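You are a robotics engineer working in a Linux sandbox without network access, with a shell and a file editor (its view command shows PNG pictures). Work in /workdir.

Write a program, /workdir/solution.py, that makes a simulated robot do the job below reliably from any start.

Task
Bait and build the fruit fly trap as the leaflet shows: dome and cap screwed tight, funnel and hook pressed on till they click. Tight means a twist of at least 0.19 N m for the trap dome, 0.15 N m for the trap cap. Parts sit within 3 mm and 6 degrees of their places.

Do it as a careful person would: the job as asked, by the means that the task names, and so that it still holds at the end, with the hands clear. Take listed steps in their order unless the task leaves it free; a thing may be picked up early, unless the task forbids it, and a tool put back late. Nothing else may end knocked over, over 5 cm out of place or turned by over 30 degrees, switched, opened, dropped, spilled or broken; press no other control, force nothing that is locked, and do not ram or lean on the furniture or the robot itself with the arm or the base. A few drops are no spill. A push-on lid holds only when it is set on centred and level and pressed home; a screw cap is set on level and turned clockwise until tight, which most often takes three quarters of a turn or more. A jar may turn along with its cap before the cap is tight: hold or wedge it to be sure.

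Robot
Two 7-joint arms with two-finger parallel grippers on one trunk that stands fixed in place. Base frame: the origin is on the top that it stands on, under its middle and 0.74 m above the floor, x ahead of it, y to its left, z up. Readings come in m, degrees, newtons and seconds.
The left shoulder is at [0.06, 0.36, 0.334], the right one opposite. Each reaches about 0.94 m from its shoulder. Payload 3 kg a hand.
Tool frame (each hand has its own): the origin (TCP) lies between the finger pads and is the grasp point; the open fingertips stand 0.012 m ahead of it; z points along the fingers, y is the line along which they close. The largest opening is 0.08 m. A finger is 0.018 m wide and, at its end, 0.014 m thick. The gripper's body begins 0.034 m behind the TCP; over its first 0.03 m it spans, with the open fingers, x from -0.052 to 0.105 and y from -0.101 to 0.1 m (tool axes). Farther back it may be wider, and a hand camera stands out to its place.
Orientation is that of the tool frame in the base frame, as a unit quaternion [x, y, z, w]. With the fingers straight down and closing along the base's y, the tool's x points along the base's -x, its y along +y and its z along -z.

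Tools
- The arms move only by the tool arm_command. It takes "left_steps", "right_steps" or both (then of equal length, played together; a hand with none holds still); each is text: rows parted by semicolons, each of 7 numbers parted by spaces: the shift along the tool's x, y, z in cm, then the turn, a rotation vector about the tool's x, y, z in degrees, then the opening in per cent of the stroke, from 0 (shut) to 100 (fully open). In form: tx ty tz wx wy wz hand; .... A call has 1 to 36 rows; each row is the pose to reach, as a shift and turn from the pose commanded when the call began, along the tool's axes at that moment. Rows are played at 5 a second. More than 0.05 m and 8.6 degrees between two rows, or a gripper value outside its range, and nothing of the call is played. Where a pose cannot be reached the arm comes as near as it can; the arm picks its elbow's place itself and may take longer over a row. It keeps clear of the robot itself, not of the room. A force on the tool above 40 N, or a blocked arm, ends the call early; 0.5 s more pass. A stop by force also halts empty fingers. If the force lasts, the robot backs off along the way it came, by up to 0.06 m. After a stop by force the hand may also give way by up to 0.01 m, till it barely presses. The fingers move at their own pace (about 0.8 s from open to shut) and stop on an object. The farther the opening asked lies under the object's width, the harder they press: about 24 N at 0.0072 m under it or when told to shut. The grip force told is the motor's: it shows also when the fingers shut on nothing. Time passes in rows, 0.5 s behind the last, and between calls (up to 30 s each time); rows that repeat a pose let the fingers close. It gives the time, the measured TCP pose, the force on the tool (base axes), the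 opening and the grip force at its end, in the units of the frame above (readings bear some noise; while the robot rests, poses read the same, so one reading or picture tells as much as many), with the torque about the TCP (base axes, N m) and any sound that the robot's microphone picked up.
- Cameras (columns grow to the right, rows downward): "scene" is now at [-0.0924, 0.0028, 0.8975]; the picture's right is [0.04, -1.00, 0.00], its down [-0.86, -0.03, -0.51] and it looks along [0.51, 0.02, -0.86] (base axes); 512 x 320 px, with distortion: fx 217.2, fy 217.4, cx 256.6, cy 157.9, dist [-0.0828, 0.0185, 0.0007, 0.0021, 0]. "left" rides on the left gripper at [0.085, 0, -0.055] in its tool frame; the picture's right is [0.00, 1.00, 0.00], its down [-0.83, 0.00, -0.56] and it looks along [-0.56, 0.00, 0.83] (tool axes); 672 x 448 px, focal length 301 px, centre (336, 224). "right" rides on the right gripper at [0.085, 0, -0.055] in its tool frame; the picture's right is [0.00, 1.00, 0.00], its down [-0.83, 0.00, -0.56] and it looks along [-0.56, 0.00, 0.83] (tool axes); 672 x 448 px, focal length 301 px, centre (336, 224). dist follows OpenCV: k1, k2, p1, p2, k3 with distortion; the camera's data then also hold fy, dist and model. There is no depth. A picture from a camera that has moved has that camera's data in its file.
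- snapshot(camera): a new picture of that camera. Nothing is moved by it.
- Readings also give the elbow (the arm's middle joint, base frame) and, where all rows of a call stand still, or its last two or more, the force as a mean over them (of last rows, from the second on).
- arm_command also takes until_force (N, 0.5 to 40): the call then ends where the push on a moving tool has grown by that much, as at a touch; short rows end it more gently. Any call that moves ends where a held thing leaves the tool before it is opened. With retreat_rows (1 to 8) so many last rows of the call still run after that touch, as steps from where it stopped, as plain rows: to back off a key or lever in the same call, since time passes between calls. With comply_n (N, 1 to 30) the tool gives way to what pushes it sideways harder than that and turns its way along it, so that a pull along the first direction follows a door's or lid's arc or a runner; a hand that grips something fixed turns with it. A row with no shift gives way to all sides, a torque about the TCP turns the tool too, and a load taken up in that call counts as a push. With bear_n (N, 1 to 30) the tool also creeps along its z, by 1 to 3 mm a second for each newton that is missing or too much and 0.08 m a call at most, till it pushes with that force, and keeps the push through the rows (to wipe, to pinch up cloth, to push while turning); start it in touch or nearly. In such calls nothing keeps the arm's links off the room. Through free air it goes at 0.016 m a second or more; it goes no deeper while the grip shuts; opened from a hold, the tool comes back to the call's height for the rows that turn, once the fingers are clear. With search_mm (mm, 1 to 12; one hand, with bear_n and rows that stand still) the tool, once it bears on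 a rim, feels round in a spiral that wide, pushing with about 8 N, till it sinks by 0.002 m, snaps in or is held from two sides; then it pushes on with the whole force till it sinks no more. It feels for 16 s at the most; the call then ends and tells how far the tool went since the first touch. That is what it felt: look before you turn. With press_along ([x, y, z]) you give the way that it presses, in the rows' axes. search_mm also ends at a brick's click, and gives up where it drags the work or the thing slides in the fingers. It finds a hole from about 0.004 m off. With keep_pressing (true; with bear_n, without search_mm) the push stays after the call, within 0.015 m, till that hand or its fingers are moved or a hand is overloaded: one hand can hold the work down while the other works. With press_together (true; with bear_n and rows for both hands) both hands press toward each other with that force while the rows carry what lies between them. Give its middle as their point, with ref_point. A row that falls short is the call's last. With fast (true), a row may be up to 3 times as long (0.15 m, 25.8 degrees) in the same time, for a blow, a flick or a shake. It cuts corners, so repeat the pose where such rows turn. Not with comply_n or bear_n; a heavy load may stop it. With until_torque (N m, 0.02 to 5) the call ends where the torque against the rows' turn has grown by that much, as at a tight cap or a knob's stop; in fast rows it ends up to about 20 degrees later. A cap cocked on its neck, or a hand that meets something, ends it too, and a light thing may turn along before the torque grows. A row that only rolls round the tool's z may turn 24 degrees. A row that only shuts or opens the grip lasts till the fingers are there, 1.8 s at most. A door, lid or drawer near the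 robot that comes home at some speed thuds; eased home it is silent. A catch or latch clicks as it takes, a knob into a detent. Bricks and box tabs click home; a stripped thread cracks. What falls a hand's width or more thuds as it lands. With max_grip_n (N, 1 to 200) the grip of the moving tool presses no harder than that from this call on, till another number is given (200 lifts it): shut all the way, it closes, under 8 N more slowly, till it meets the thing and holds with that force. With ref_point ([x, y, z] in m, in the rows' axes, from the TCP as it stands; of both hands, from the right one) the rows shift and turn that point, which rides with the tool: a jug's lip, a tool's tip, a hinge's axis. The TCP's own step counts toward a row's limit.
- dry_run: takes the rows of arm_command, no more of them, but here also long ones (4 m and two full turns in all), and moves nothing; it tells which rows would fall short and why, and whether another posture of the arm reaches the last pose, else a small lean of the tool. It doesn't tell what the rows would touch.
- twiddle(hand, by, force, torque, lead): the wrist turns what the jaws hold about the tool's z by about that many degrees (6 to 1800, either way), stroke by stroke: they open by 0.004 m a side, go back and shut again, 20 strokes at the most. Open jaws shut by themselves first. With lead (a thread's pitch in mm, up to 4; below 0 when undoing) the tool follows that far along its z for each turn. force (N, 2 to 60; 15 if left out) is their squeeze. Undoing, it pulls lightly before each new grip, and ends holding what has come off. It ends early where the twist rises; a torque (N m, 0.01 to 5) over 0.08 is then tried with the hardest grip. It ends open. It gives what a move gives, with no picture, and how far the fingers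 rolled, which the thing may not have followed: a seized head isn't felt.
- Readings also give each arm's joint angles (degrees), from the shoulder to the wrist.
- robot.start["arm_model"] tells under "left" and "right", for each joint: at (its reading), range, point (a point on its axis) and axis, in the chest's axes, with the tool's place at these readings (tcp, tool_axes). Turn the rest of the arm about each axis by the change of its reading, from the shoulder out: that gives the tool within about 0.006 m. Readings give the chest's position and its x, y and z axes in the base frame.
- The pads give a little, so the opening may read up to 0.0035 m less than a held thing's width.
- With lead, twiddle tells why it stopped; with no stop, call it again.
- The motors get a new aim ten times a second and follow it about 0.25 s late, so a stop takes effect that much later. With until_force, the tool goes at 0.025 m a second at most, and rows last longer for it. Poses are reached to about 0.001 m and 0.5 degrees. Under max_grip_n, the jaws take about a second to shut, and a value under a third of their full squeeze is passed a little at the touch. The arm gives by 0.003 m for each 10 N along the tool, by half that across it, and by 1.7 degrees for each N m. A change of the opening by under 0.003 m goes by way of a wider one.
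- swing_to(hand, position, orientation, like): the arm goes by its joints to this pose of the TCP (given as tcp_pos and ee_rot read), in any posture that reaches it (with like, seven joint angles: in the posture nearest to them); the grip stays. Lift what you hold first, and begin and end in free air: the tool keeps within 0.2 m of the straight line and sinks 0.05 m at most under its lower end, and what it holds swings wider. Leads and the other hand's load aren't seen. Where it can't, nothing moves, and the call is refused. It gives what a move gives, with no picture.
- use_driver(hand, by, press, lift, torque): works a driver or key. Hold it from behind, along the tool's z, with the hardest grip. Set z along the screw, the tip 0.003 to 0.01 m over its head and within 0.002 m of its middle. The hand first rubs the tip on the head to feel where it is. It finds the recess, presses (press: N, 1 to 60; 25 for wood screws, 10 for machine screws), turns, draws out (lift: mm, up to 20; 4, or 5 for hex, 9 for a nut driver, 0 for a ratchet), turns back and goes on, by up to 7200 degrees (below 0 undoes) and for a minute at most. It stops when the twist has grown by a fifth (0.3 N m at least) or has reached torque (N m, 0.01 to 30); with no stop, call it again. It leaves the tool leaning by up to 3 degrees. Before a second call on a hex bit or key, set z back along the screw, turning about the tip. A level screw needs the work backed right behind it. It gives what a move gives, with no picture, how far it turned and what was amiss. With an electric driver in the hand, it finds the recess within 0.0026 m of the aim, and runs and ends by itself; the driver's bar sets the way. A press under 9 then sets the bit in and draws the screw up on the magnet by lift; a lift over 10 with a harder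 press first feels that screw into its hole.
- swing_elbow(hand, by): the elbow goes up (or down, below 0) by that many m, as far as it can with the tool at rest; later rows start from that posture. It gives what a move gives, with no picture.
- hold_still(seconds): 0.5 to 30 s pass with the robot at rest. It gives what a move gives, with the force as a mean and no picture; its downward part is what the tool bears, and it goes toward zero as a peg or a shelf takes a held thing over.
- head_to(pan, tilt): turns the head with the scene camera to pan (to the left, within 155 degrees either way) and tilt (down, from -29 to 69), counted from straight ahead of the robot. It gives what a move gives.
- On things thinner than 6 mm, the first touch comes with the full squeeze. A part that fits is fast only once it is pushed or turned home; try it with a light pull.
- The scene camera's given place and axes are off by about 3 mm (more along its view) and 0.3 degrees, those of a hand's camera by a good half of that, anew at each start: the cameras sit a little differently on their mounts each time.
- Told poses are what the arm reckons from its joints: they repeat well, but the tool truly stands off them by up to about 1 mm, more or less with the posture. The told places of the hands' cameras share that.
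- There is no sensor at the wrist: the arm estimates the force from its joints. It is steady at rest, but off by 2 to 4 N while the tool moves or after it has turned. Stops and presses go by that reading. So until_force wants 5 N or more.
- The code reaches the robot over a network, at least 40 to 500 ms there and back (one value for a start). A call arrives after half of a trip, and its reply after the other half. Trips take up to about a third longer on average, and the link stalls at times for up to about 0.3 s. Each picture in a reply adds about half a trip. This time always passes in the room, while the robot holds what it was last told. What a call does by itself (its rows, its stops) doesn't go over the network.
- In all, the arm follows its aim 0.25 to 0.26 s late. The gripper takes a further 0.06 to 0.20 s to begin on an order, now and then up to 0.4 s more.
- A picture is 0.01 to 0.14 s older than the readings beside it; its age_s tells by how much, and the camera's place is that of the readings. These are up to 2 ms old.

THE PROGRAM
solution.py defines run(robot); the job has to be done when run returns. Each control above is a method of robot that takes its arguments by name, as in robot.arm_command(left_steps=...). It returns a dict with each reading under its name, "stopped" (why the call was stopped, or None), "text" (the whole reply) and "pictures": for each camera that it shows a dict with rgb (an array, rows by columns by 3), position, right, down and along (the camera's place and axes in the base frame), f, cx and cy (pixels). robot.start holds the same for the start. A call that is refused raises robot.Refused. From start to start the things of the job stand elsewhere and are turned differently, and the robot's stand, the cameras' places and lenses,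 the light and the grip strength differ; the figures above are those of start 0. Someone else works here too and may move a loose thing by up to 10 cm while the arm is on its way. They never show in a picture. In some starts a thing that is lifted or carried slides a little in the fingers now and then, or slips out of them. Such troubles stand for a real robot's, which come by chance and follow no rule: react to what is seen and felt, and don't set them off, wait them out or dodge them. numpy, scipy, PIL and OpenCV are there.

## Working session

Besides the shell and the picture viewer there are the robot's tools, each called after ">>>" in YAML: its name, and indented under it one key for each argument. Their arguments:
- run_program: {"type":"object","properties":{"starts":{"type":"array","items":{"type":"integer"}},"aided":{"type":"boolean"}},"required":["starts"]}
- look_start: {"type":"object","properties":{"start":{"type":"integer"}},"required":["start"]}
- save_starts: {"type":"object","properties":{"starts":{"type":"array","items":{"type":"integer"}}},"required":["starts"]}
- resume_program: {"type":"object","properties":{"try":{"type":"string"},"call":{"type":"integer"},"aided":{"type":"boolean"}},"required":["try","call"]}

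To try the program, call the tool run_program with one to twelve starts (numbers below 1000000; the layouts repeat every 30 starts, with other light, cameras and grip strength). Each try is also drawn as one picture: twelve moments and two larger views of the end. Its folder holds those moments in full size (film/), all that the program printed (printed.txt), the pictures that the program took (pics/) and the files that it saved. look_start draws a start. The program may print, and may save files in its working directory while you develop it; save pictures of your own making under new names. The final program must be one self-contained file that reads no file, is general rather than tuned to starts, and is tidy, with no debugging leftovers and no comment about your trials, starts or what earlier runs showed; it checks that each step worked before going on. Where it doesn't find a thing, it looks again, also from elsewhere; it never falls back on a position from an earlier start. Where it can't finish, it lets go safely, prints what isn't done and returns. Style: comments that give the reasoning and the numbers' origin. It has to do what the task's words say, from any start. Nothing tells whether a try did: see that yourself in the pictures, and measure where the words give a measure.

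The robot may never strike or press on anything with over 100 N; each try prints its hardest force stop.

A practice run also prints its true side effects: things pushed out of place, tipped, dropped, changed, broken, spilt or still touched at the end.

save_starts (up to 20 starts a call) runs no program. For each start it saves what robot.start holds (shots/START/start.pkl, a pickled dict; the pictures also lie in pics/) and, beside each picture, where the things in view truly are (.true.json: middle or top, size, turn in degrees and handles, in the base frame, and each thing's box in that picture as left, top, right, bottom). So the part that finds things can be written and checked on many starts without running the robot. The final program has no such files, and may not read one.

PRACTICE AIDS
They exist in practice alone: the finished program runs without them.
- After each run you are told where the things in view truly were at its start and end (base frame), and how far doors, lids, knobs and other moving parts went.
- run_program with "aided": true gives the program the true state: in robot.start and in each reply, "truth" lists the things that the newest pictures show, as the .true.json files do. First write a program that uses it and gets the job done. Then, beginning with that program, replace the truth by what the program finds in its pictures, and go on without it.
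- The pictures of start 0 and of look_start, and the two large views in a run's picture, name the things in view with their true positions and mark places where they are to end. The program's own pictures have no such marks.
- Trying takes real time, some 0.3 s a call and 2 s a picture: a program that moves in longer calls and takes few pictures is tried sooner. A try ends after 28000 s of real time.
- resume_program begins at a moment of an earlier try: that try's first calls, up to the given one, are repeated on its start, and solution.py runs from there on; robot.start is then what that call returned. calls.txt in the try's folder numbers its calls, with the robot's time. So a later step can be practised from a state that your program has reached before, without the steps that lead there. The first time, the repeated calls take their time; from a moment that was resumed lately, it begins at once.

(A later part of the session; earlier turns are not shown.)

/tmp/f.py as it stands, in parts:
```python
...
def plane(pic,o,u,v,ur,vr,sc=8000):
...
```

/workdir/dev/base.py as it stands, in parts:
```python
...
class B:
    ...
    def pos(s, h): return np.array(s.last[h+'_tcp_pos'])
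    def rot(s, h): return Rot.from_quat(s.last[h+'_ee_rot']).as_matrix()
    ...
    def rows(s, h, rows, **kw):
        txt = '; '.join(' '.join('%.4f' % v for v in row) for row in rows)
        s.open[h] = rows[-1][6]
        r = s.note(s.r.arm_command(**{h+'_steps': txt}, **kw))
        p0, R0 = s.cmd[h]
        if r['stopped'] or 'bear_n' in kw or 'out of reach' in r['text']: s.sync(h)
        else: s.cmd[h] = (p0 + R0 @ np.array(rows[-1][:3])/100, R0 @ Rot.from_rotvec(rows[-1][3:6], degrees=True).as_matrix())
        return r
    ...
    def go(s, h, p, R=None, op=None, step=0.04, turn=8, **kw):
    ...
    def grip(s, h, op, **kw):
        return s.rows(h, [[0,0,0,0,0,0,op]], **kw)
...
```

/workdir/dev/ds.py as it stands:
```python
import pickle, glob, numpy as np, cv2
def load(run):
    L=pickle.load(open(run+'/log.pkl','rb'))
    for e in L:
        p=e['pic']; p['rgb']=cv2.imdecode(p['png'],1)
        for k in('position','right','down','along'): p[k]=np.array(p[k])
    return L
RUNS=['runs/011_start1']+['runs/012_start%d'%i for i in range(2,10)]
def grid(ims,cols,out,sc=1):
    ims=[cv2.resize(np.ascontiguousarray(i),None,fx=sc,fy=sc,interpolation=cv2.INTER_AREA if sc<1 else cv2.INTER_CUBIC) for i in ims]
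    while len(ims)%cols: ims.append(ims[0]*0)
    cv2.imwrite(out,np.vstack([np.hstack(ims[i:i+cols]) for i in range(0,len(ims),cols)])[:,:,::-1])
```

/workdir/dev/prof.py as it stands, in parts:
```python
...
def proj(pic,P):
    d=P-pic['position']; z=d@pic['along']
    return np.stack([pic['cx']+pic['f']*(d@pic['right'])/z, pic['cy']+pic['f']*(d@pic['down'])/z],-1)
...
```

```bash
cd /workdir && cat > dev/callat.py <<'EOF'
import sys,re
run=sys.argv[1]
calls=[(int(l.split()[0]),float(l.split()[1])) for l in open(run+'/calls.txt') if re.match(r'\d+ [\d.]+ s',l)]
for l in open(run+'/printed.txt'):
    if any(k in l for k in sys.argv[2:]):
        m=re.search(r'\bt ([\d.]+)',l) or re.match(r'\s*\[?([\d.]+)',l)
        if m:
            t=float(m[1]); print(run,[c for c,tt in calls if tt>=t-0.05][0],l.strip()[:70])
EOF
for s in 4 7 9 2; do python dev/callat.py runs/012_start$s "dome down" "cap down"; done
cat > dev/e9.py <<'EOF'
def run(robot):
    b = B(robot); h = 'left' if b.last['left_finger_force'] > 3 else 'right'
    R = b.rot(h); tot = 0
    name = 'trap dome' if b.last[h+'_finger_gap'] < 0.04 else 'trap cap'
    def tr():
        T = {t['name']: t for t in robot.snapshot(camera=h)['truth']}
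        return T[name]['centre'], T[name]['yaw'], T[name]['tilt']
    b.grip(h, 0, max_grip_n=22)
    for k in range(5 if name == 'trap dome' else 7):
        R0 = b.rot(h)
        r = b.rows(h, [[0,0,0,0,0,10*j,0] for j in range(1, 9)], bear_n=4)
        tot += Rot.from_matrix(R0.T @ b.rot(h)).as_rotvec(degrees=True)[2]
        a = [r[h+'_torque'][2]] + [robot.hold_still(seconds=0.5)[h+'_torque'][2] for _ in range(2)]
        F = r[h+'_wrist_force']; z = b.pos(h); Ra = b.rot(h); qa = r[h+'_joint angles'][6]
        r2 = b.grip(h, 70)
        c = [r2[h+'_torque'][2]] + [robot.hold_still(seconds=0.5)[h+'_torque'][2] for _ in range(1)]
        print(round(tot), r['stopped'], 'held', a, 'open', c, 'dq', round(r2[h+'_joint angles'][6]-qa, 1), 'dF', np.round(np.subtract(F, r2[h+'_wrist_force']), 1), z, np.round((b.pos(h)-z)*1000, 1), *tr())
        b.go(h, z, R); b.grip(h, 0)
EOF
cat dev/base.py dev/e9.py > solution.py
```

```text
runs/012_start4 104 dome down t 128.2 at [0.346, 0.039, 0.097] rel [  0  -1 -35] tilt 0 ya
runs/012_start4 190 cap down t 237.0 at [0.347, 0.04, 0.158] rel [ 1  0 -1] tilt 0 yaw -50
runs/012_start7 100 dome down t 124.4 at [0.345, 0.04, 0.097] rel [  0   0 -35] tilt 0 yaw
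runs/012_start7 195 cap down t 246.9 at [0.345, 0.04, 0.151] rel [ 0  1 -1] tilt 0 yaw -50
runs/012_start9 100 dome down t 136.0 at [0.345, 0.04, 0.097] rel [  0   0 -36] tilt 0 yaw
runs/012_start9 183 cap down t 251.3 at [0.345, 0.039, 0.159] rel [ 0 -1  1] tilt 0 yaw -5
runs/012_start2 95 dome down t 120.3 at [0.346, 0.04, 0.098] rel [  0   0 -34] tilt 0 yaw
runs/012_start2 192 cap down t 244.1 at [0.345, 0.04, 0.151] rel [ 0 -1 -2] tilt 0 yaw -61
```

>>> resume_program:
  try: "012_start7"
  call: 100
  aided: true

```text
start 7: the program ran to its end; ended at 185 s after 41 calls; force stops 0; side effects: trap dome is still touched; picture: runs/013_start7/film.png
truly, at the start (base frame, m): lure basket middle [0.305, -0.11, 0.033], turned -90.0 degrees; lure stick middle [0.405, -0.11, 0.031], turned -90.0 degrees; entry funnel middle [0.305, 0.2, 0.026], turned -90.0 degrees; trap dome middle [0.385, 0.33, 0.052], turned -90.0 degrees; trap cap middle [0.325, -0.21, 0.027], turned -90.0 degrees; hanging hook middle [0.425, -0.23, 0.051], turned -90.0 degrees; fly trap leaflet middle [0.639, 0.03, 0.133], turned -89.0 degrees
truly, at the end (base frame, m): yeast tablet middle [0.308, 0.04, 0.021], turned -78.0 degrees; lure basket middle [0.305, -0.11, 0.033], turned -90.0 degrees; lure stick middle [0.405, -0.11, 0.031], turned -90.0 degrees; entry funnel middle [0.345, 0.04, 0.044], turned -90.0 degrees; trap dome middle [0.345, 0.04, 0.094], turned 40.0 degrees; trap cap middle [0.325, -0.21, 0.027], turned -90.0 degrees; hanging hook middle [0.425, -0.23, 0.051], turned -90.0 degrees; trap bowl middle [0.345, 0.04, 0.033], turned -90.0 degrees; fly trap board middle [0.345, 0.04, 0.01], turned -90.0 degrees; fly trap leaflet middle [0.639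, 0.03, 0.133], turned -89.0 degrees
80 None held [-0.09, -0.03, -0.01] open [-0.08, -0.11] dq 0.3 dF [2.1 2.2 3.2] [0.3443 0.04   0.1312] [-0.2 -0.8 -1.5] [0.345, 0.039, 0.096] -130.0 0
160 None held [0.07, 0.07, 0.11] open [0.07, 0.02] dq -0.1 dF [0.1 3.1 3.6] [0.3449 0.0395 0.1301] [-0.1  0.1 -0.2] [0.345, 0.039, 0.096] 151.0 0
241 None held [-0.07, -0.03, -0.05] open [-0.14, -0.09] dq -0.1 dF [-0.1  3.8  6.8] [0.3447 0.04   0.1291] [-0.1  0.2 -0.2] [0.345, 0.039, 0.095] 70.0 0
320 None held [0.22, 0.22, 0.22] open [-0.06, -0.03] dq 0.0 dF [2.  1.7 4.9] [0.3456 0.0396 0.1287] [ 0.   0.  -0.1] [0.345, 0.039, 0.094] 40.0 0
399 None held [0.58, 0.56, 0.6] open [-0.01, -0.01] dq -0.1 dF [2.1 1.4 5.8] [0.3449 0.0398 0.1287] [ 0.1  0.7 -0.4] [0.345, 0.039, 0.094] 40.0 0
```

>>> resume_program:
  try: "012_start2"
  call: 192
  aided: true

```text
start 2: the program ran to its end; ended at 325 s after 57 calls; force stops 0; side effects: trap cap is still touched; picture: runs/014_start2/film.png
truly, at the start (base frame, m): lure basket middle [0.305, -0.11, 0.033], turned -90.0 degrees; lure stick middle [0.405, -0.11, 0.031], turned -90.0 degrees; entry funnel middle [0.305, 0.2, 0.026], turned -90.0 degrees; trap dome middle [0.385, 0.33, 0.052], turned -90.0 degrees; trap cap middle [0.325, -0.21, 0.027], turned -90.0 degrees; hanging hook middle [0.425, -0.23, 0.051], turned -90.0 degrees; fly trap leaflet middle [0.639, 0.041, 0.133], turned -89.0 degrees; orange t-shirt middle [0.643, 0.674, 0.05], its own corners (two of the hem, then the upper outer ends) [[0.74, 0.632, 0.006], [0.709, 0.65, 0.005], [0.74, 0.714, 0.034], [0.739, 0.7, 0.008]], the middle of its top edge [0.587, 0.695, 0.085], 12% lying open; laundry tub middle [0.639, 0.68, 0.04], turned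 -90.0 degrees; trap bowl middle [0.345, 0.04, 0.033], turned -90.0 degrees; fly trap board middle [0.345, 0.04, 0.01], turned -90.0 degrees
truly, at the end (base frame, m): yeast tablet middle [0.308, 0.04, 0.021], turned -88.0 degrees; lure basket middle [0.346, 0.04, 0.126], turned -91.0 degrees; lure stick middle [0.346, 0.039, 0.127], turned -90.0 degrees; entry funnel middle [0.345, 0.041, 0.044], turned -91.0 degrees; trap dome middle [0.345, 0.041, 0.095], turned 40.0 degrees; trap cap middle [0.345, 0.041, 0.148], turned -158.0 degrees; hanging hook middle [0.425, -0.23, 0.051], turned -90.0 degrees; trap bowl middle [0.345, 0.041, 0.033], turned -90.0 degrees; fly trap board middle [0.345, 0.04, 0.01], turned -90.0 degrees; fly trap leaflet middle [0.639, 0.041, 0.133], turned -89.0 degrees
80 None held [0.12, 0.13, 0.15] open [0.05, 0.02] dq 0.1 dF [ 0.9 -3.7  1.7] [0.3451 0.0402 0.1524] [ 0.   0.2 -0.1] [0.345, 0.041, 0.15] -141.0 0
161 None held [0.25, 0.23, 0.23] open [0.31, 0.33] dq 0.1 dF [-1.5 -0.1  4.2] [0.3451 0.04   0.1513] [ 0.   0.1 -1. ] [0.345, 0.041, 0.15] 138.0 0
241 None held [0.16, 0.16, 0.14] open [0.18, 0.25] dq 0.2 dF [-0.8  0.7  2.8] [0.345  0.0402 0.1495] [ 0.   0.1 -1. ] [0.345, 0.04, 0.149] 58.0 0
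321 None held [0.25, 0.21, 0.26] open [0.22, 0.2] dq 0.7 dF [-1.4 -0.7  0.3] [0.3448 0.04   0.1481] [ 0.2  0.  -0.3] [0.345, 0.041, 0.148] -22.0 0
401 None held [0.23, 0.22, 0.22] open [0.17, 0.2] dq 0.2 dF [-1.2 -0.3  1.7] [0.345  0.04   0.1477] [-0.2 -0.1 -1.2] [0.345, 0.041, 0.148] -102.0 0
480 None held [0.49, 0.47, 0.44] open [0.12, 0.15] dq -1.0 dF [0.5 0.5 1.1] [0.3453 0.0401 0.146 ] [0. 0. 0.] [0.345, 0.041, 0.147] -158.0 0
560 None held [0.74, 0.69, 0.66] open [0.23, 0.22] dq -0.5 dF [-0.9 -0.9  1.1] [0.3454 0.0403 0.1439] [-0.2  0.3 -1.3] [0.345, 0.041, 0.147] -158.0 0
```

```bash
cd /workdir && python -c "
import sys,pickle; sys.path.insert(0,'dev')
from ds import *
ims=[]
for n in 'bowl dome basket cap hook funnel'.split():
    for k in (1,2):
        p=pickle.load(open(f'runs/003_start9/{n}_{k}.pkl','rb')); im=p['rgb'][::-1,::-1][24:424,136:536]
        ims.append((255*(im/255.)**0.7).astype(np.uint8))
grid(ims,4,'/tmp/a.png',1.1)
"; ls runs/012_start3 runs/012_start3/pics | head -20; cat runs/012_start3/pics/$(ls runs/012_start3/pics | grep json | head -1)
```

```text
runs/012_start3:
calls.txt
film
film.png
log.pkl
pics
printed.txt
solution.py

runs/012_start3/pics:
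000_left.json
000_left.png
000_right.json
000_right.png
000_scene.json
000_scene.png
004_left.json
004_left.png
009_right.json
009_right.png
{"position": [0.4805, 0.2785, 0.3748], "right": [-0.0011, 1.0, -0.0001], "down": [0.8272, 0.001, 0.562], "along": [0.562, 0.0005, -0.8272], "f": 301.2, "cx": 336.0, "cy": 224.0, "age_s": 0.029}
```

View /tmp/a.png

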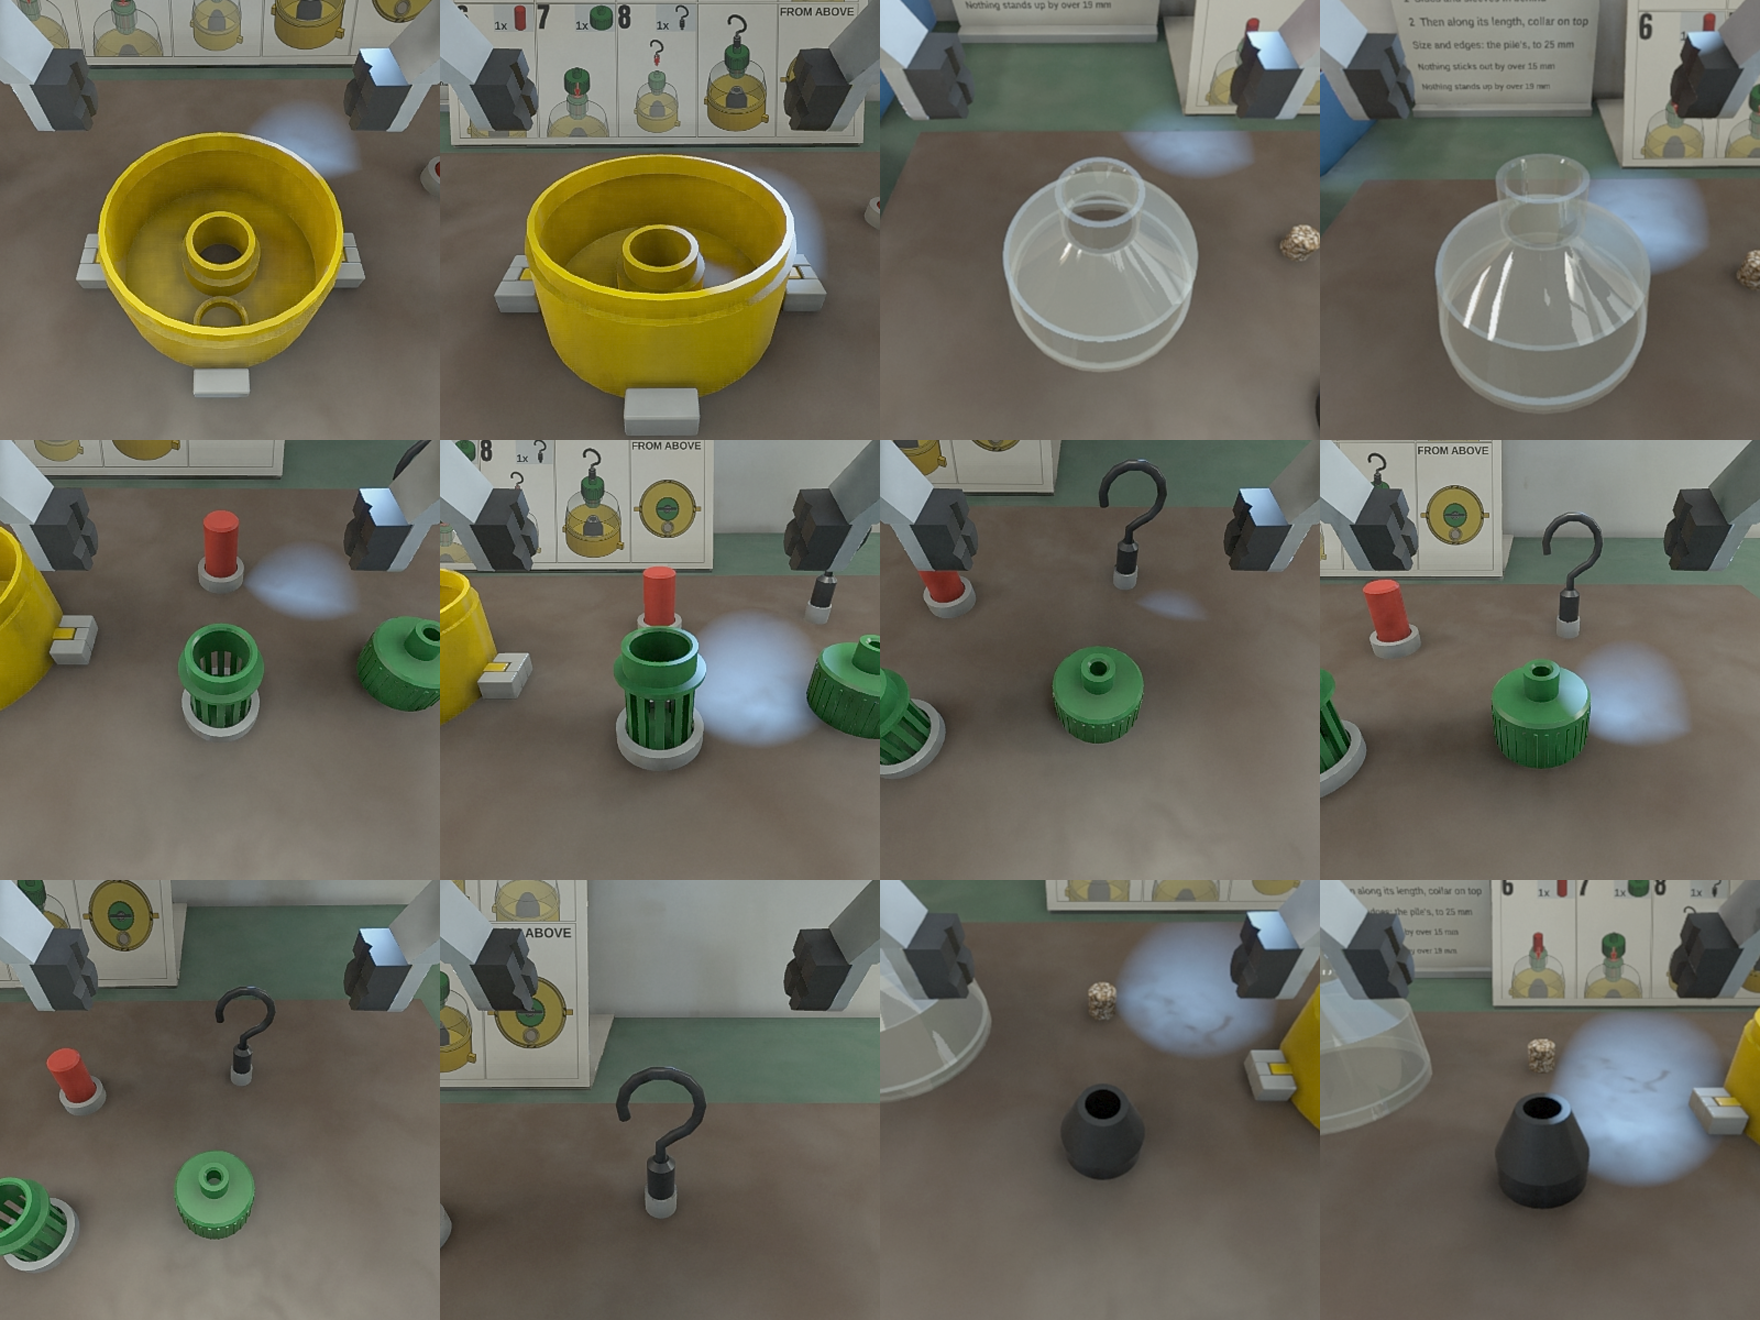

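```bash
mkdir -p /workdir/src && cd /workdir && cat > src/10_head.py <<'EOF'
"""Bait and build the fruit fly trap."""
from dataclasses import dataclass

import cv2
import numpy as np
from scipy.spatial.transform import Rotation

MM = 0.001
X, Y, Z = np.eye(3)
BOARD = 8 * MM          # the board's top over the table


# ---------------------------------------------------------------- geometry

def unit(v):
    return v / np.maximum(np.linalg.norm(v, axis=-1, keepdims=True), 1e-12)


def flat(v):
    """The level part of a vector."""
    return np.asarray(v) * (1, 1, 0)


def length(v):
    return float(np.linalg.norm(v))


def heading(v):
    return float(np.degrees(np.arctan2(v[1], v[0])))


def wrap(degrees):
    return (degrees + 180) % 360 - 180


def turn(axis, degrees):
    return Rotation.from_rotvec(np.asarray(axis) * degrees, degrees=True).as_matrix()


def turn_vector(R):
    return Rotation.from_matrix(R).as_rotvec(degrees=True)


def angle(a, b):
    return float(np.degrees(np.arctan2(length(np.cross(a, b)), np.dot(a, b))))


def turn_onto(a, b):
    """The smallest turn that lays direction a on direction b."""
    return turn(unit(np.cross(a, b)), angle(a, b))


def lattice(step, *spans):
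    """All shifts on a grid, for spans given as (direction, reach either way)."""
    shifts = np.zeros((1, 3))
    for direction, reach in spans:
        n = int(np.ceil(reach / step))
        line = np.outer(np.arange(-n, n + 1) * step, direction)
        shifts = (shifts[:, None] + line).reshape(-1, 3)
    return shifts


class Pose:
    """A frame: origin p and axes R (as columns)."""

    def __init__(self, p=(0, 0, 0), R=np.eye(3)):
        self.p, self.R = np.array(p, float), np.array(R, float)

    def __matmul__(self, other):
        return Pose(self(other.p), self.R @ other.R)

    def __call__(self, points):
        return np.asarray(points) @ self.R.T + self.p

    def __add__(self, shift):
        return Pose(self.p + shift, self.R)

    def local(self, points):
        return (np.asarray(points) - self.p) @ self.R

    def inverse(self):
        return Pose(-self.p @ self.R, self.R.T)

    def turned(self, R, pivot):
        return Pose(pivot + R @ (self.p - pivot), R @ self.R)

    @property
    def axis(self):
        return self.R[:, 2]

    @property
    def tilt(self):
        return angle(self.axis, Z)
EOF
cat > src/20_shapes.py <<'EOF'


# ------------------------------------------------------------------ shapes

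class Shape:
    """A turned part: its half section as (radius, height over its foot) in mm.

    The hook also has a wire, given by its middle line in the part's x-z plane.
    """
    CELL = 0.25 * MM
    WIRE = 2.5 * MM     # the wire's radius

    def __init__(self, name, colour, section, wire=()):
        self.name, self.colour = name, colour
        self.section = np.array(section, float) * MM
        self.wire = np.array([(x, 0, z) for x, z in wire], float).reshape(-1, 3) * MM
        self.radius = max([self.section[:, 0].max(), *(np.abs(self.wire[:, 0]) + self.WIRE)])
        self.height = max([self.section[:, 1].max(), *(self.wire[:, 2] + self.WIRE)])
        self.middle = Z * self.height / 2
        cells = np.round(self.section / self.CELL).astype(np.int32) + (0, 1)
        solid = np.zeros(cells.max(0)[::-1] + 2, np.uint8)
        cv2.fillPoly(solid, [cells], 1)
        # Pared by half a millimetre, so that an edge does not hide itself.
        self.solid = cv2.erode(solid, np.ones((5, 5), np.uint8)).astype(bool)
        self.corners = np.vstack([ring(r, z, 24) for r, z in self.section]
                                 + [self.wire + s * self.WIRE * d for s in (-1, 1) for d in (X, Y, Z)])

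    def contains(self, points):
        rows, cols = self.solid.shape
        col = np.minimum(np.hypot(points[..., 0], points[..., 1]) / self.CELL + 0.5, cols - 1)
        row = np.clip(points[..., 2] / self.CELL + 1.5, 0, rows - 1)
        return self.solid[row.astype(int), col.astype(int)]

    def hides(self, points, eye):
        """Which points this part hides from the eye (all in the part's frame)."""
        if self.colour == "clear":
            return np.zeros(len(points), bool)
        rays = unit(eye - points)
        size = np.hypot(self.radius, self.height / 2)
        entry = np.maximum(((self.middle - points) * rays).sum(1) - size, 0)
        steps = entry[:, None] + np.arange(0, 2 * size, 1.2 * MM)
        return self.contains(points[:, None] + steps[..., None] * rays[:, None]).any(1)

    def edges(self, eye, spacing):
        """Points and tangents of the creases and outlines that the eye sees."""
        points, tangents = [], []
        away, bearing = np.hypot(*eye[:2]) + 1e-9, np.arctan2(eye[1], eye[0])
        for (r0, z0), (r1, z1) in zip(self.section, np.roll(self.section, -1, 0)):
            if r0 > 0:
                circle = ring(r0, z0, int(np.clip(2 * np.pi * r0 / spacing, 10, 90)))
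                points.append(circle)
                tangents.append(np.cross(Z, circle))
            if abs(z1 - z0) > MM and min(r0, r1) > 0:
                # A cone's outline runs where its surface is edge-on to the eye.
                cosine = (r0 + (r1 - r0) * (eye[2] - z0) / (z1 - z0)) / away
                count = int(np.ceil(abs(z1 - z0) / spacing))
                share = (np.arange(count)[:, None] + 0.5) / count
                for side in (-1, 1) if abs(cosine) < 1 else ():
                    a = bearing + side * np.arccos(cosine)
                    out = np.array([np.cos(a), np.sin(a), 0])
                    line = (r1 - r0) * out + (z1 - z0) * Z
                    points.append(r0 * out + z0 * Z + share * line)
                    tangents.append(np.tile(line, (count, 1)))
        if len(self.wire):
            along = np.gradient(self.wire, axis=0)
            across = unit(np.cross(along, eye - self.wire)) * self.WIRE
            points += [self.wire + across, self.wire - across]
            tangents += [along, along]
        points, tangents = np.vstack(points), unit(np.vstack(tangents))
        seen = ~self.hides(points, eye)
        return points[seen], tangents[seen]


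def ring(radius, height, count):
    a = np.arange(count) * 2 * np.pi / count
    return np.stack([radius * np.cos(a), radius * np.sin(a), np.full(count, height)], 1)


def hook_wire():
    """Up from the body, slantwise out to the bow, and round the bow to its open end."""
    a = np.radians(np.arange(230, -21, -6))
    bow = np.stack([16 * np.cos(a), 63 + 16 * np.sin(a)], 1)
    return np.vstack([np.linspace((0, 32), (0, 42), 6), np.linspace((0, 42), bow[0], 8)[1:-1], bow])


BOWL = Shape("bowl", "yellow", [(13.5, 0), (55, 0), (55, 40), (52, 42), (52, 50), (49.25, 50), (49.25, 40),
                                (52, 38), (52, 4), (20, 4), (20, 18), (17.25, 18), (17.25, 28), (13.5, 28)])
FUNNEL = Shape("funnel", "black", [(17.5, 0), (20.5, 0), (20.5, 13), (11, 36), (7.5, 36), (17.5, 12)])
TABLET = Shape("tablet", "speckled", [(0, 0), (9, 0), (9, 18), (0, 18)])
DOME = Shape("dome", "clear", [(52.5, 0), (56, 0), (56, 8), (54.5, 44), (51.5, 44), (19, 66), (19, 88),
                               (15.5, 88), (15.5, 64), (51.5, 42), (52, 8)])
BASKET = Shape("basket", "green", [(0, 0), (14.75, 0), (14.75, 38), (18.5, 38), (18.5, 40), (14.75, 41),
                                   (14.75, 50), (11.5, 50), (11.5, 4), (0, 4)])
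STICK = Shape("stick", "red", [(0, 0), (10.5, 0), (10.5, 45), (0, 45)])
CAP = Shape("cap", "green", [(19.5, 0), (22.5, 0), (22.5, 26), (8, 28), (8, 38), (5, 38), (3.75, 36.5),
                             (3.75, 23), (19.5, 23)])
HOOK = Shape("hook", "black", [(0, 0), (3.5, 0), (3.5, 10), (6.75, 10), (6.75, 29), (3, 32), (0, 32)], hook_wire())
EOF
cat > dev/v1.py <<'EOF'
import sys; sys.path.insert(0,'dev')
from ds import *
for f in ('10_head','20_shapes'): exec(open(f'src/{f}.py').read())
from prof import proj
L=load(RUNS[5])
# finger overlay
ims=[]
for e in [e for e in L if e['tag']=='calib'][:3]+[e for e in L if e['tag']=='hook carried']:
    h=e['hand']; rd=e['read']; T=Pose(rd[h+'_tcp_pos'],Rotation.from_quat(rd[h+'_ee_rot']).as_matrix()); g=rd[h+'_finger_gap']
    im=cv2.resize((255*(e['pic']['rgb']/255.)**0.6).astype(np.uint8),None,fx=2,fy=2,interpolation=cv2.INTER_CUBIC)
    secs=[(12,9,0,14),(-8,10.5,0,17),(-8,10.5,4,17),(-20,10.5,11,26),(-34,11,15,27)]
    for s in(-1,1):
        for z,w,a,b in secs:
            P=np.array([(x*w,s*(g*500+y),z) for x,y in((-1,a),(1,a),(1,b),(-1,b))])*MM
            cv2.polylines(im,[np.int32(proj(e['pic'],T(P))*2)],True,(255,0,255),1)
    ims.append(im[::-1,::-1][:330,200:1150])
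grid(ims,2,'/tmp/a.png')
EOF
python dev/v1.py
```

```text
(no output)
```

View /tmp/a.png

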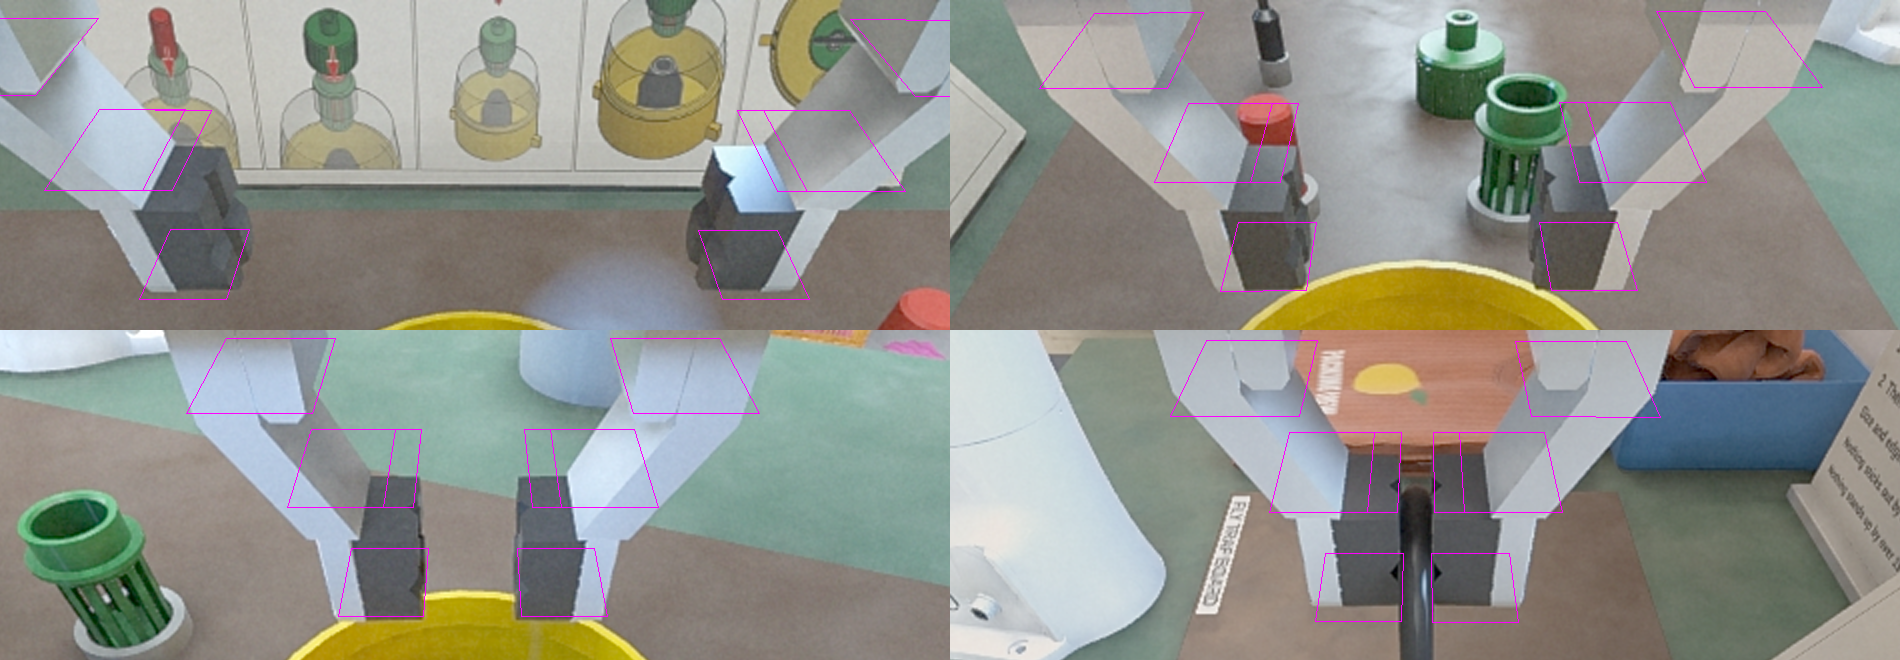

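```bash
cd /workdir && python - <<'EOF'
import sys; sys.path.insert(0,'dev')
from ds import *
exec(open('src/10_head.py').read())
for h in('left','right'):
    M=[]
    for s in range(20):
        st=pickle.load(open(f'shots/{s}/start.pkl','rb')); p=st['pictures'][h]
        T=Pose(st[h+'_tcp_pos'],Rotation.from_quat(st[h+'_ee_rot']).as_matrix()); C=Pose(p['position'],np.array([p['right'],p['down'],p['along']]).T)
        m=T.inverse()@C; M.append([*m.p*1000,*m.R.T.ravel()])
    np.set_printoptions(precision=4,suppress=True,linewidth=150); print(np.mean(M,0)); print(np.std(M,0))
print(st.keys()); print(st['arm_model'])
EOF
```

```text
[ 85.1297   0.0443 -54.7487  -0.0002   1.      -0.0001  -0.8267  -0.0002  -0.5627  -0.5627  -0.       0.8267]
[0.8867 0.6861 0.2102 0.001  0.     0.0007 0.0006 0.001  0.0008 0.0008 0.0006 0.0006]
[ 85.1542  -0.0182 -54.2571  -0.0001   1.      -0.0001  -0.8266  -0.0002  -0.5628  -0.5628   0.       0.8266]
[0.4668 0.3232 0.1724 0.0009 0.     0.0007 0.0005 0.0009 0.0008 0.0008 0.0006 0.0005]
dict_keys(['stopped', 'text', 't', 'left_tcp_pos', 'left_ee_rot', 'left_wrist_force', 'left_torque', 'left_finger_gap', 'left_finger_force', 'left_joint angles', 'left_elbow', 'right_tcp_pos', 'right_ee_rot', 'right_wrist_force', 'right_torque', 'right_finger_gap', 'right_finger_force', 'right_joint angles', 'right_elbow', 'chest position', 'chest axes', 'head pan, tilt', 'pictures', 'arm_model'])
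{'left': {'at': [-1.51, -12.36, 0.69, 137.18, 0.18, 55.16, -0.91], 'range': [[-164.0, 164.0], [-99.0, 99.0], [-164.0, 164.0], [6.0, 174.0], [-164.0, 164.0], [-33.0, 179.0], [-209.0, 119.0]], 'point': [[0.06, 0.36, 0.0], [0.06, 0.36, 0.0], [-0.0076, 0.3582, 0.3087], [0.0729, 0.3593, 0.3264], [0.4353, 0.365, 0.1748], [0.4353, 0.365, 0.1748], [0.5233, 0.3664, 0.0679]], 'axis': [[0.0, 0.0, -1.0], [-0.0263, 0.9997, 0.0], [0.214, 0.0056, -0.9768], [-0.0145, 0.9999, 0.0026], [-0.8209, -0.0134, 0.571], [-0.0163, 0.9999, 0.0], [-0.0003, 0.0, 1.0]], 'slides': [False, False, False, False, False, False, False], 'tcp': [0.5233, 0.3664, -0.0321], 'tool_axes': [[-1.0, -0.0005, -0.0003], [-0.0005, 1.0, 0.0], [0.0003, 0.0, -1.0]]}, 'right': {'at': [13.02, 15.96, 4.98, 108.62, -1.67, 55.47, 18.71], 'range': [[-164.0, 164.0], [-99.0, 99.0], [-164.0, 164.0], [6.0, 174.0], [-164.0, 164.0], [-33.0, 179.0], [-209.0, 119.0]], 'point': [[0.06, -0.36, 0.0], [0.06, -0.36, 0.0], [0.1447, -0.3404, 0.3038], [0.22, -0.3156, 0.2812], [0.5647, -0.2012, 0.1316], [0.5647, -0.2012, 0.1316], [0.648, -0.1729, 0.0246]], 'axis': [[0.0, 0.0, 1.0], [-0.2253, 0.9743, 0.0], [0.2679, 0.062, 0.9614], [-0.3057, 0.9518, 0.0239], [0.7803, 0.2648, -0.5666], [-0.3214, 0.9469, -0.0001], [0.0003, 0.0, -1.0]], 'slides': [False, False, False, False, False, False, False], 'tcp': [0.6481, -0.1729, -0.0754], 'tool_axes': [[-1.0, -0.0006, -0.0003], [-0.0006, 1.0, 0.0], [0.0003, 0.0, -1.0]]}}
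```

```bash
cd /workdir && python - <<'EOF'
import sys; sys.path.insert(0,'dev')
from ds import *
exec(open('src/10_head.py').read())
np.set_printoptions(precision=2,suppress=True,linewidth=150)
for r in RUNS[3:7]:
    L=load(r)
    for h in('left','right'):
        M=[];tags=[]
        for e in L:
            if e['hand']!=h: continue
            st=e['read'];p=e['pic']
            T=Pose(st[h+'_tcp_pos'],Rotation.from_quat(st[h+'_ee_rot']).as_matrix()); C=Pose(p['position'],np.array([p['right'],p['down'],p['along']]).T)
            m=T.inverse()@C; M.append([*m.p*1000,np.degrees(np.arctan2(-m.R[0,2],m.R[2,2]))]); tags.append(e['tag'])
        M=np.array(M); md=np.median(M,0); print(r,h,md,np.median(abs(M-md),0),[(t,m-md) for t,m in zip(tags,M) if abs(m-md).max()>0.4])
EOF
```

```text
runs/012_start4 left [ 83.9    0.24 -54.77  34.23] [0.12 0.12 0.25 0.03] [('survey', array([-0.01, -0.33, -0.43, -0.06])), ('calib', array([-0.29, -0.44,  0.04,  0.11])), ('calib', array([ 1.6 ,  1.02,  0.27, -0.06])), ('calib', array([ 2.46, -0.08, -0.06, -0.06])), ('tablet at', array([ 0.1 , -0.05, -0.44, -0.02])), ('tablet carried', array([-0.13,  0.38, -0.4 ,  0.01])), ('tablet after', array([-0.13, -0.12, -0.55,  0.01])), ('dome over', array([0.09, 0.04, 0.5 , 0.02])), ('dome lifted', array([-0.6 ,  0.12,  0.27, -0.08])), ('dome near', array([ 0.22, -0.84,  0.3 ,  0.06])), ('dome in', array([1.87, 0.8 , 0.14, 0.  ])), ('basket at', array([-0.01, -0.  ,  0.4 ,  0.03])), ('basket grip', array([-0.01,  0.  ,  0.5 ,  0.03])), ('basket carried', array([-0.31, -0.51,  0.  ,  0.  ])), ('cap over', array([-0.5 ,  0.03,  0.07, -0.02])), ('cap near', array([ 0.25, -1.5 , -0.01,  0.02])), ('cap in', array([ 1.76,  0.18,  0.25, -0.12]))]
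runs/012_start4 right [ 84.6    0.12 -54.12  34.26] [0.2  0.26 0.12 0.03] [('calib', array([ 0.17, -0.41,  0.04,  0.  ])), ('calib', array([ 0.84, -0.39,  0.05, -0.05])), ('calib', array([ 0.32,  0.37, -0.44,  0.12])), ('funnel lifted', array([0.11, 0.81, 0.19, 0.02])), ('stick carried', array([-0.5 , -0.11, -0.28, -0.01])), ('stick near', array([ 0.1 ,  0.51, -0.18, -0.06])), ('stick in', array([-0.5 ,  0.11, -0.28, -0.06])), ('hook over', array([ 0.14, -0.72, -0.02,  0.05])), ('hook at', array([ 0.24, -0.62, -0.12,  0.01])), ('hook grip', array([ 0.24, -0.62, -0.12,  0.01])), ('hook lifted', array([ 0.14, -0.82, -0.22, -0.01])), ('hook carried', array([ 0.43, -0.8 , -0.2 , -0.  ])), ('hook near', array([ 0.2 , -0.8 , -0.08,  0.06])), ('hook in', array([ 0.1 , -0.7 , -0.08,  0.04]))]
runs/012_start5 left [ 85.4    0.81 -54.7   34.18] [0.16 0.2  0.13 0.03] [('calib', array([ 0.5 , -1.48, -0.3 ,  0.  ])), ('calib', array([-0.45, -1.59, -0.43,  0.06])), ('dome over', array([-0.19, -0.23,  0.47,  0.05])), ('dome carried', array([0.1 , 0.49, 0.  , 0.  ])), ('dome near', array([-0.44,  0.29,  0.22,  0.1 ])), ('dome in', array([ 0.6 , -0.76, -0.1 ,  0.03])), ('basket over', array([ 0.61, -0.37, -0.13, -0.  ])), ('basket carried', array([-0.01,  0.84, -0.1 , -0.05])), ('cap near', array([-0.58, -0.07,  0.02,  0.03])), ('cap in', array([ 0.32, -1.25, -0.3 ,  0.02]))]
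runs/012_start5 right [ 85.3    0.28 -54.32  34.22] [0.3  0.18 0.12 0.03] [('calib', array([-0.19, -0.58, -0.11,  0.02])), ('calib', array([-0.68,  0.  , -0.2 ,  0.05])), ('calib', array([-0.71, -0.65, -0.11,  0.09])), ('funnel over', array([ 0.6 , -0.21,  0.42, -0.  ])), ('funnel at', array([ 0.3 ,  0.69,  0.02, -0.03])), ('funnel grip', array([ 0.2 ,  0.59, -0.08, -0.03])), ('funnel carried', array([ 0.5 ,  0.39, -0.18,  0.02])), ('stick carried', array([-0.31, -0.42, -0.45, -0.11])), ('hook over', array([-0.57,  0.18, -0.02,  0.1 ])), ('hook at', array([-0.57, -0.16,  0.18,  0.1 ])), ('hook grip', array([-0.51, -0.04,  0.04,  0.01])), ('hook lifted', array([-0.43,  0.28,  0.26,  0.1 ])), ('hook near', array([-0.78,  0.  ,  0.  ,  0.07])), ('hook in', array([-0.93,  0.2 , -0.24, -0.  ]))]
runs/012_start6 left [ 83.82   0.35 -54.84  34.36] [0.14 0.15 0.17 0.04] [('calib', array([ 1.43,  0.61, -0.01, -0.22])), ('calib', array([ 2.52, -0.41,  0.01, -0.23])), ('tablet carried', array([-0.18,  0.55, -0.41, -0.01])), ('tablet after', array([ 0.05, -0.23, -0.55, -0.04])), ('dome near', array([-0.23, -1.09, -0.08, -0.13])), ('dome in', array([ 1.17,  0.96,  0.05, -0.13])), ('basket carried', array([ 0.18, -0.61,  0.67,  0.04])), ('basket after', array([-0.21,  0.11,  0.5 , -0.04])), ('cap carried', array([-0.13, -0.43,  0.17, -0.05])), ('cap near', array([ 0.26, -0.57,  0.28,  0.06])), ('cap in', array([-0.01, -0.61,  0.32, -0.04]))]
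runs/012_start6 right [ 84.53   0.23 -54.12  34.35] [0.12 0.34 0.12 0.06] [('survey', array([-0.28, -0.21, -0.76, -0.05])), ('calib', array([ 0.18, -1.05,  0.02, -0.1 ])), ('calib', array([ 0.98, -0.89, -0.31, -0.24])), ('funnel lifted', array([ 0.18,  0.77, -0.21, -0.  ])), ('funnel carried', array([-0.12,  0.64,  0.49,  0.06])), ('stick over', array([-0.12, -0.13,  0.49,  0.07])), ('stick carried', array([-0.22,  0.44, -0.01,  0.05])), ('stick after', array([-0.02,  0.07,  0.49,  0.06])), ('hook over', array([ 0.18, -0.42,  0.  , -0.06])), ('hook at', array([ 0.2 , -0.49, -0.02, -0.14])), ('hook grip', array([ 0.  , -0.72,  0.2 , -0.12])), ('hook lifted', array([-0.  , -1.22, -0.8 , -0.16])), ('hook carried', array([ 0.  , -1.02, -0.1 , -0.11])), ('hook near', array([ 0.1 , -0.82,  0.  , -0.1 ])), ('hook in', array([ 0.1 , -0.7 ,  0.3 , -0.07]))]
runs/012_start7 left [ 85.92  -0.46 -54.69  34.25] [0.13 0.17 0.15 0.03] [('calib', array([-1.46, -0.54, -0.17, -0.04])), ('calib', array([-1.97,  0.51,  0.09, -0.05])), ('calib', array([ 0.09,  0.43, -0.04,  0.03])), ('dome near', array([ 0.16,  0.8 , -0.39, -0.05])), ('dome in', array([-0.78, -0.57,  0.09,  0.1 ])), ('dome after', array([ 0.4 , -0.03, -0.27,  0.05])), ('basket over', array([0.  , 0.17, 0.43, 0.05])), ('cap near', array([ 0.29,  0.64, -0.27, -0.07])), ('cap in', array([-1.14, -0.63, -0.37, -0.02]))]
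runs/012_start7 right [ 85.39  -0.4  -54.24  34.21] [0.2  0.18 0.13 0.02] [('calib', array([ 0.31,  0.53,  0.34, -0.03])), ('calib', array([-0.22,  1.17,  0.  ,  0.02])), ('funnel carried', array([-0.4 ,  0.3 , -0.23,  0.03])), ('stick near', array([ 0.24, -0.44,  0.25,  0.18])), ('hook over', array([ 0.01,  0.76,  0.14, -0.03])), ('hook at', array([ 0.41,  0.61, -0.06, -0.01])), ('hook grip', array([ 0.41,  0.51,  0.04, -0.01])), ('hook lifted', array([ 0.13,  0.68,  0.12, -0.1 ])), ('hook carried', array([ 0.25,  0.56, -0.41, -0.11])), ('hook near', array([ 0.21,  0.96,  0.34, -0.01])), ('hook in', array([ 0.03,  0.88, -0.08, -0.  ]))]
```

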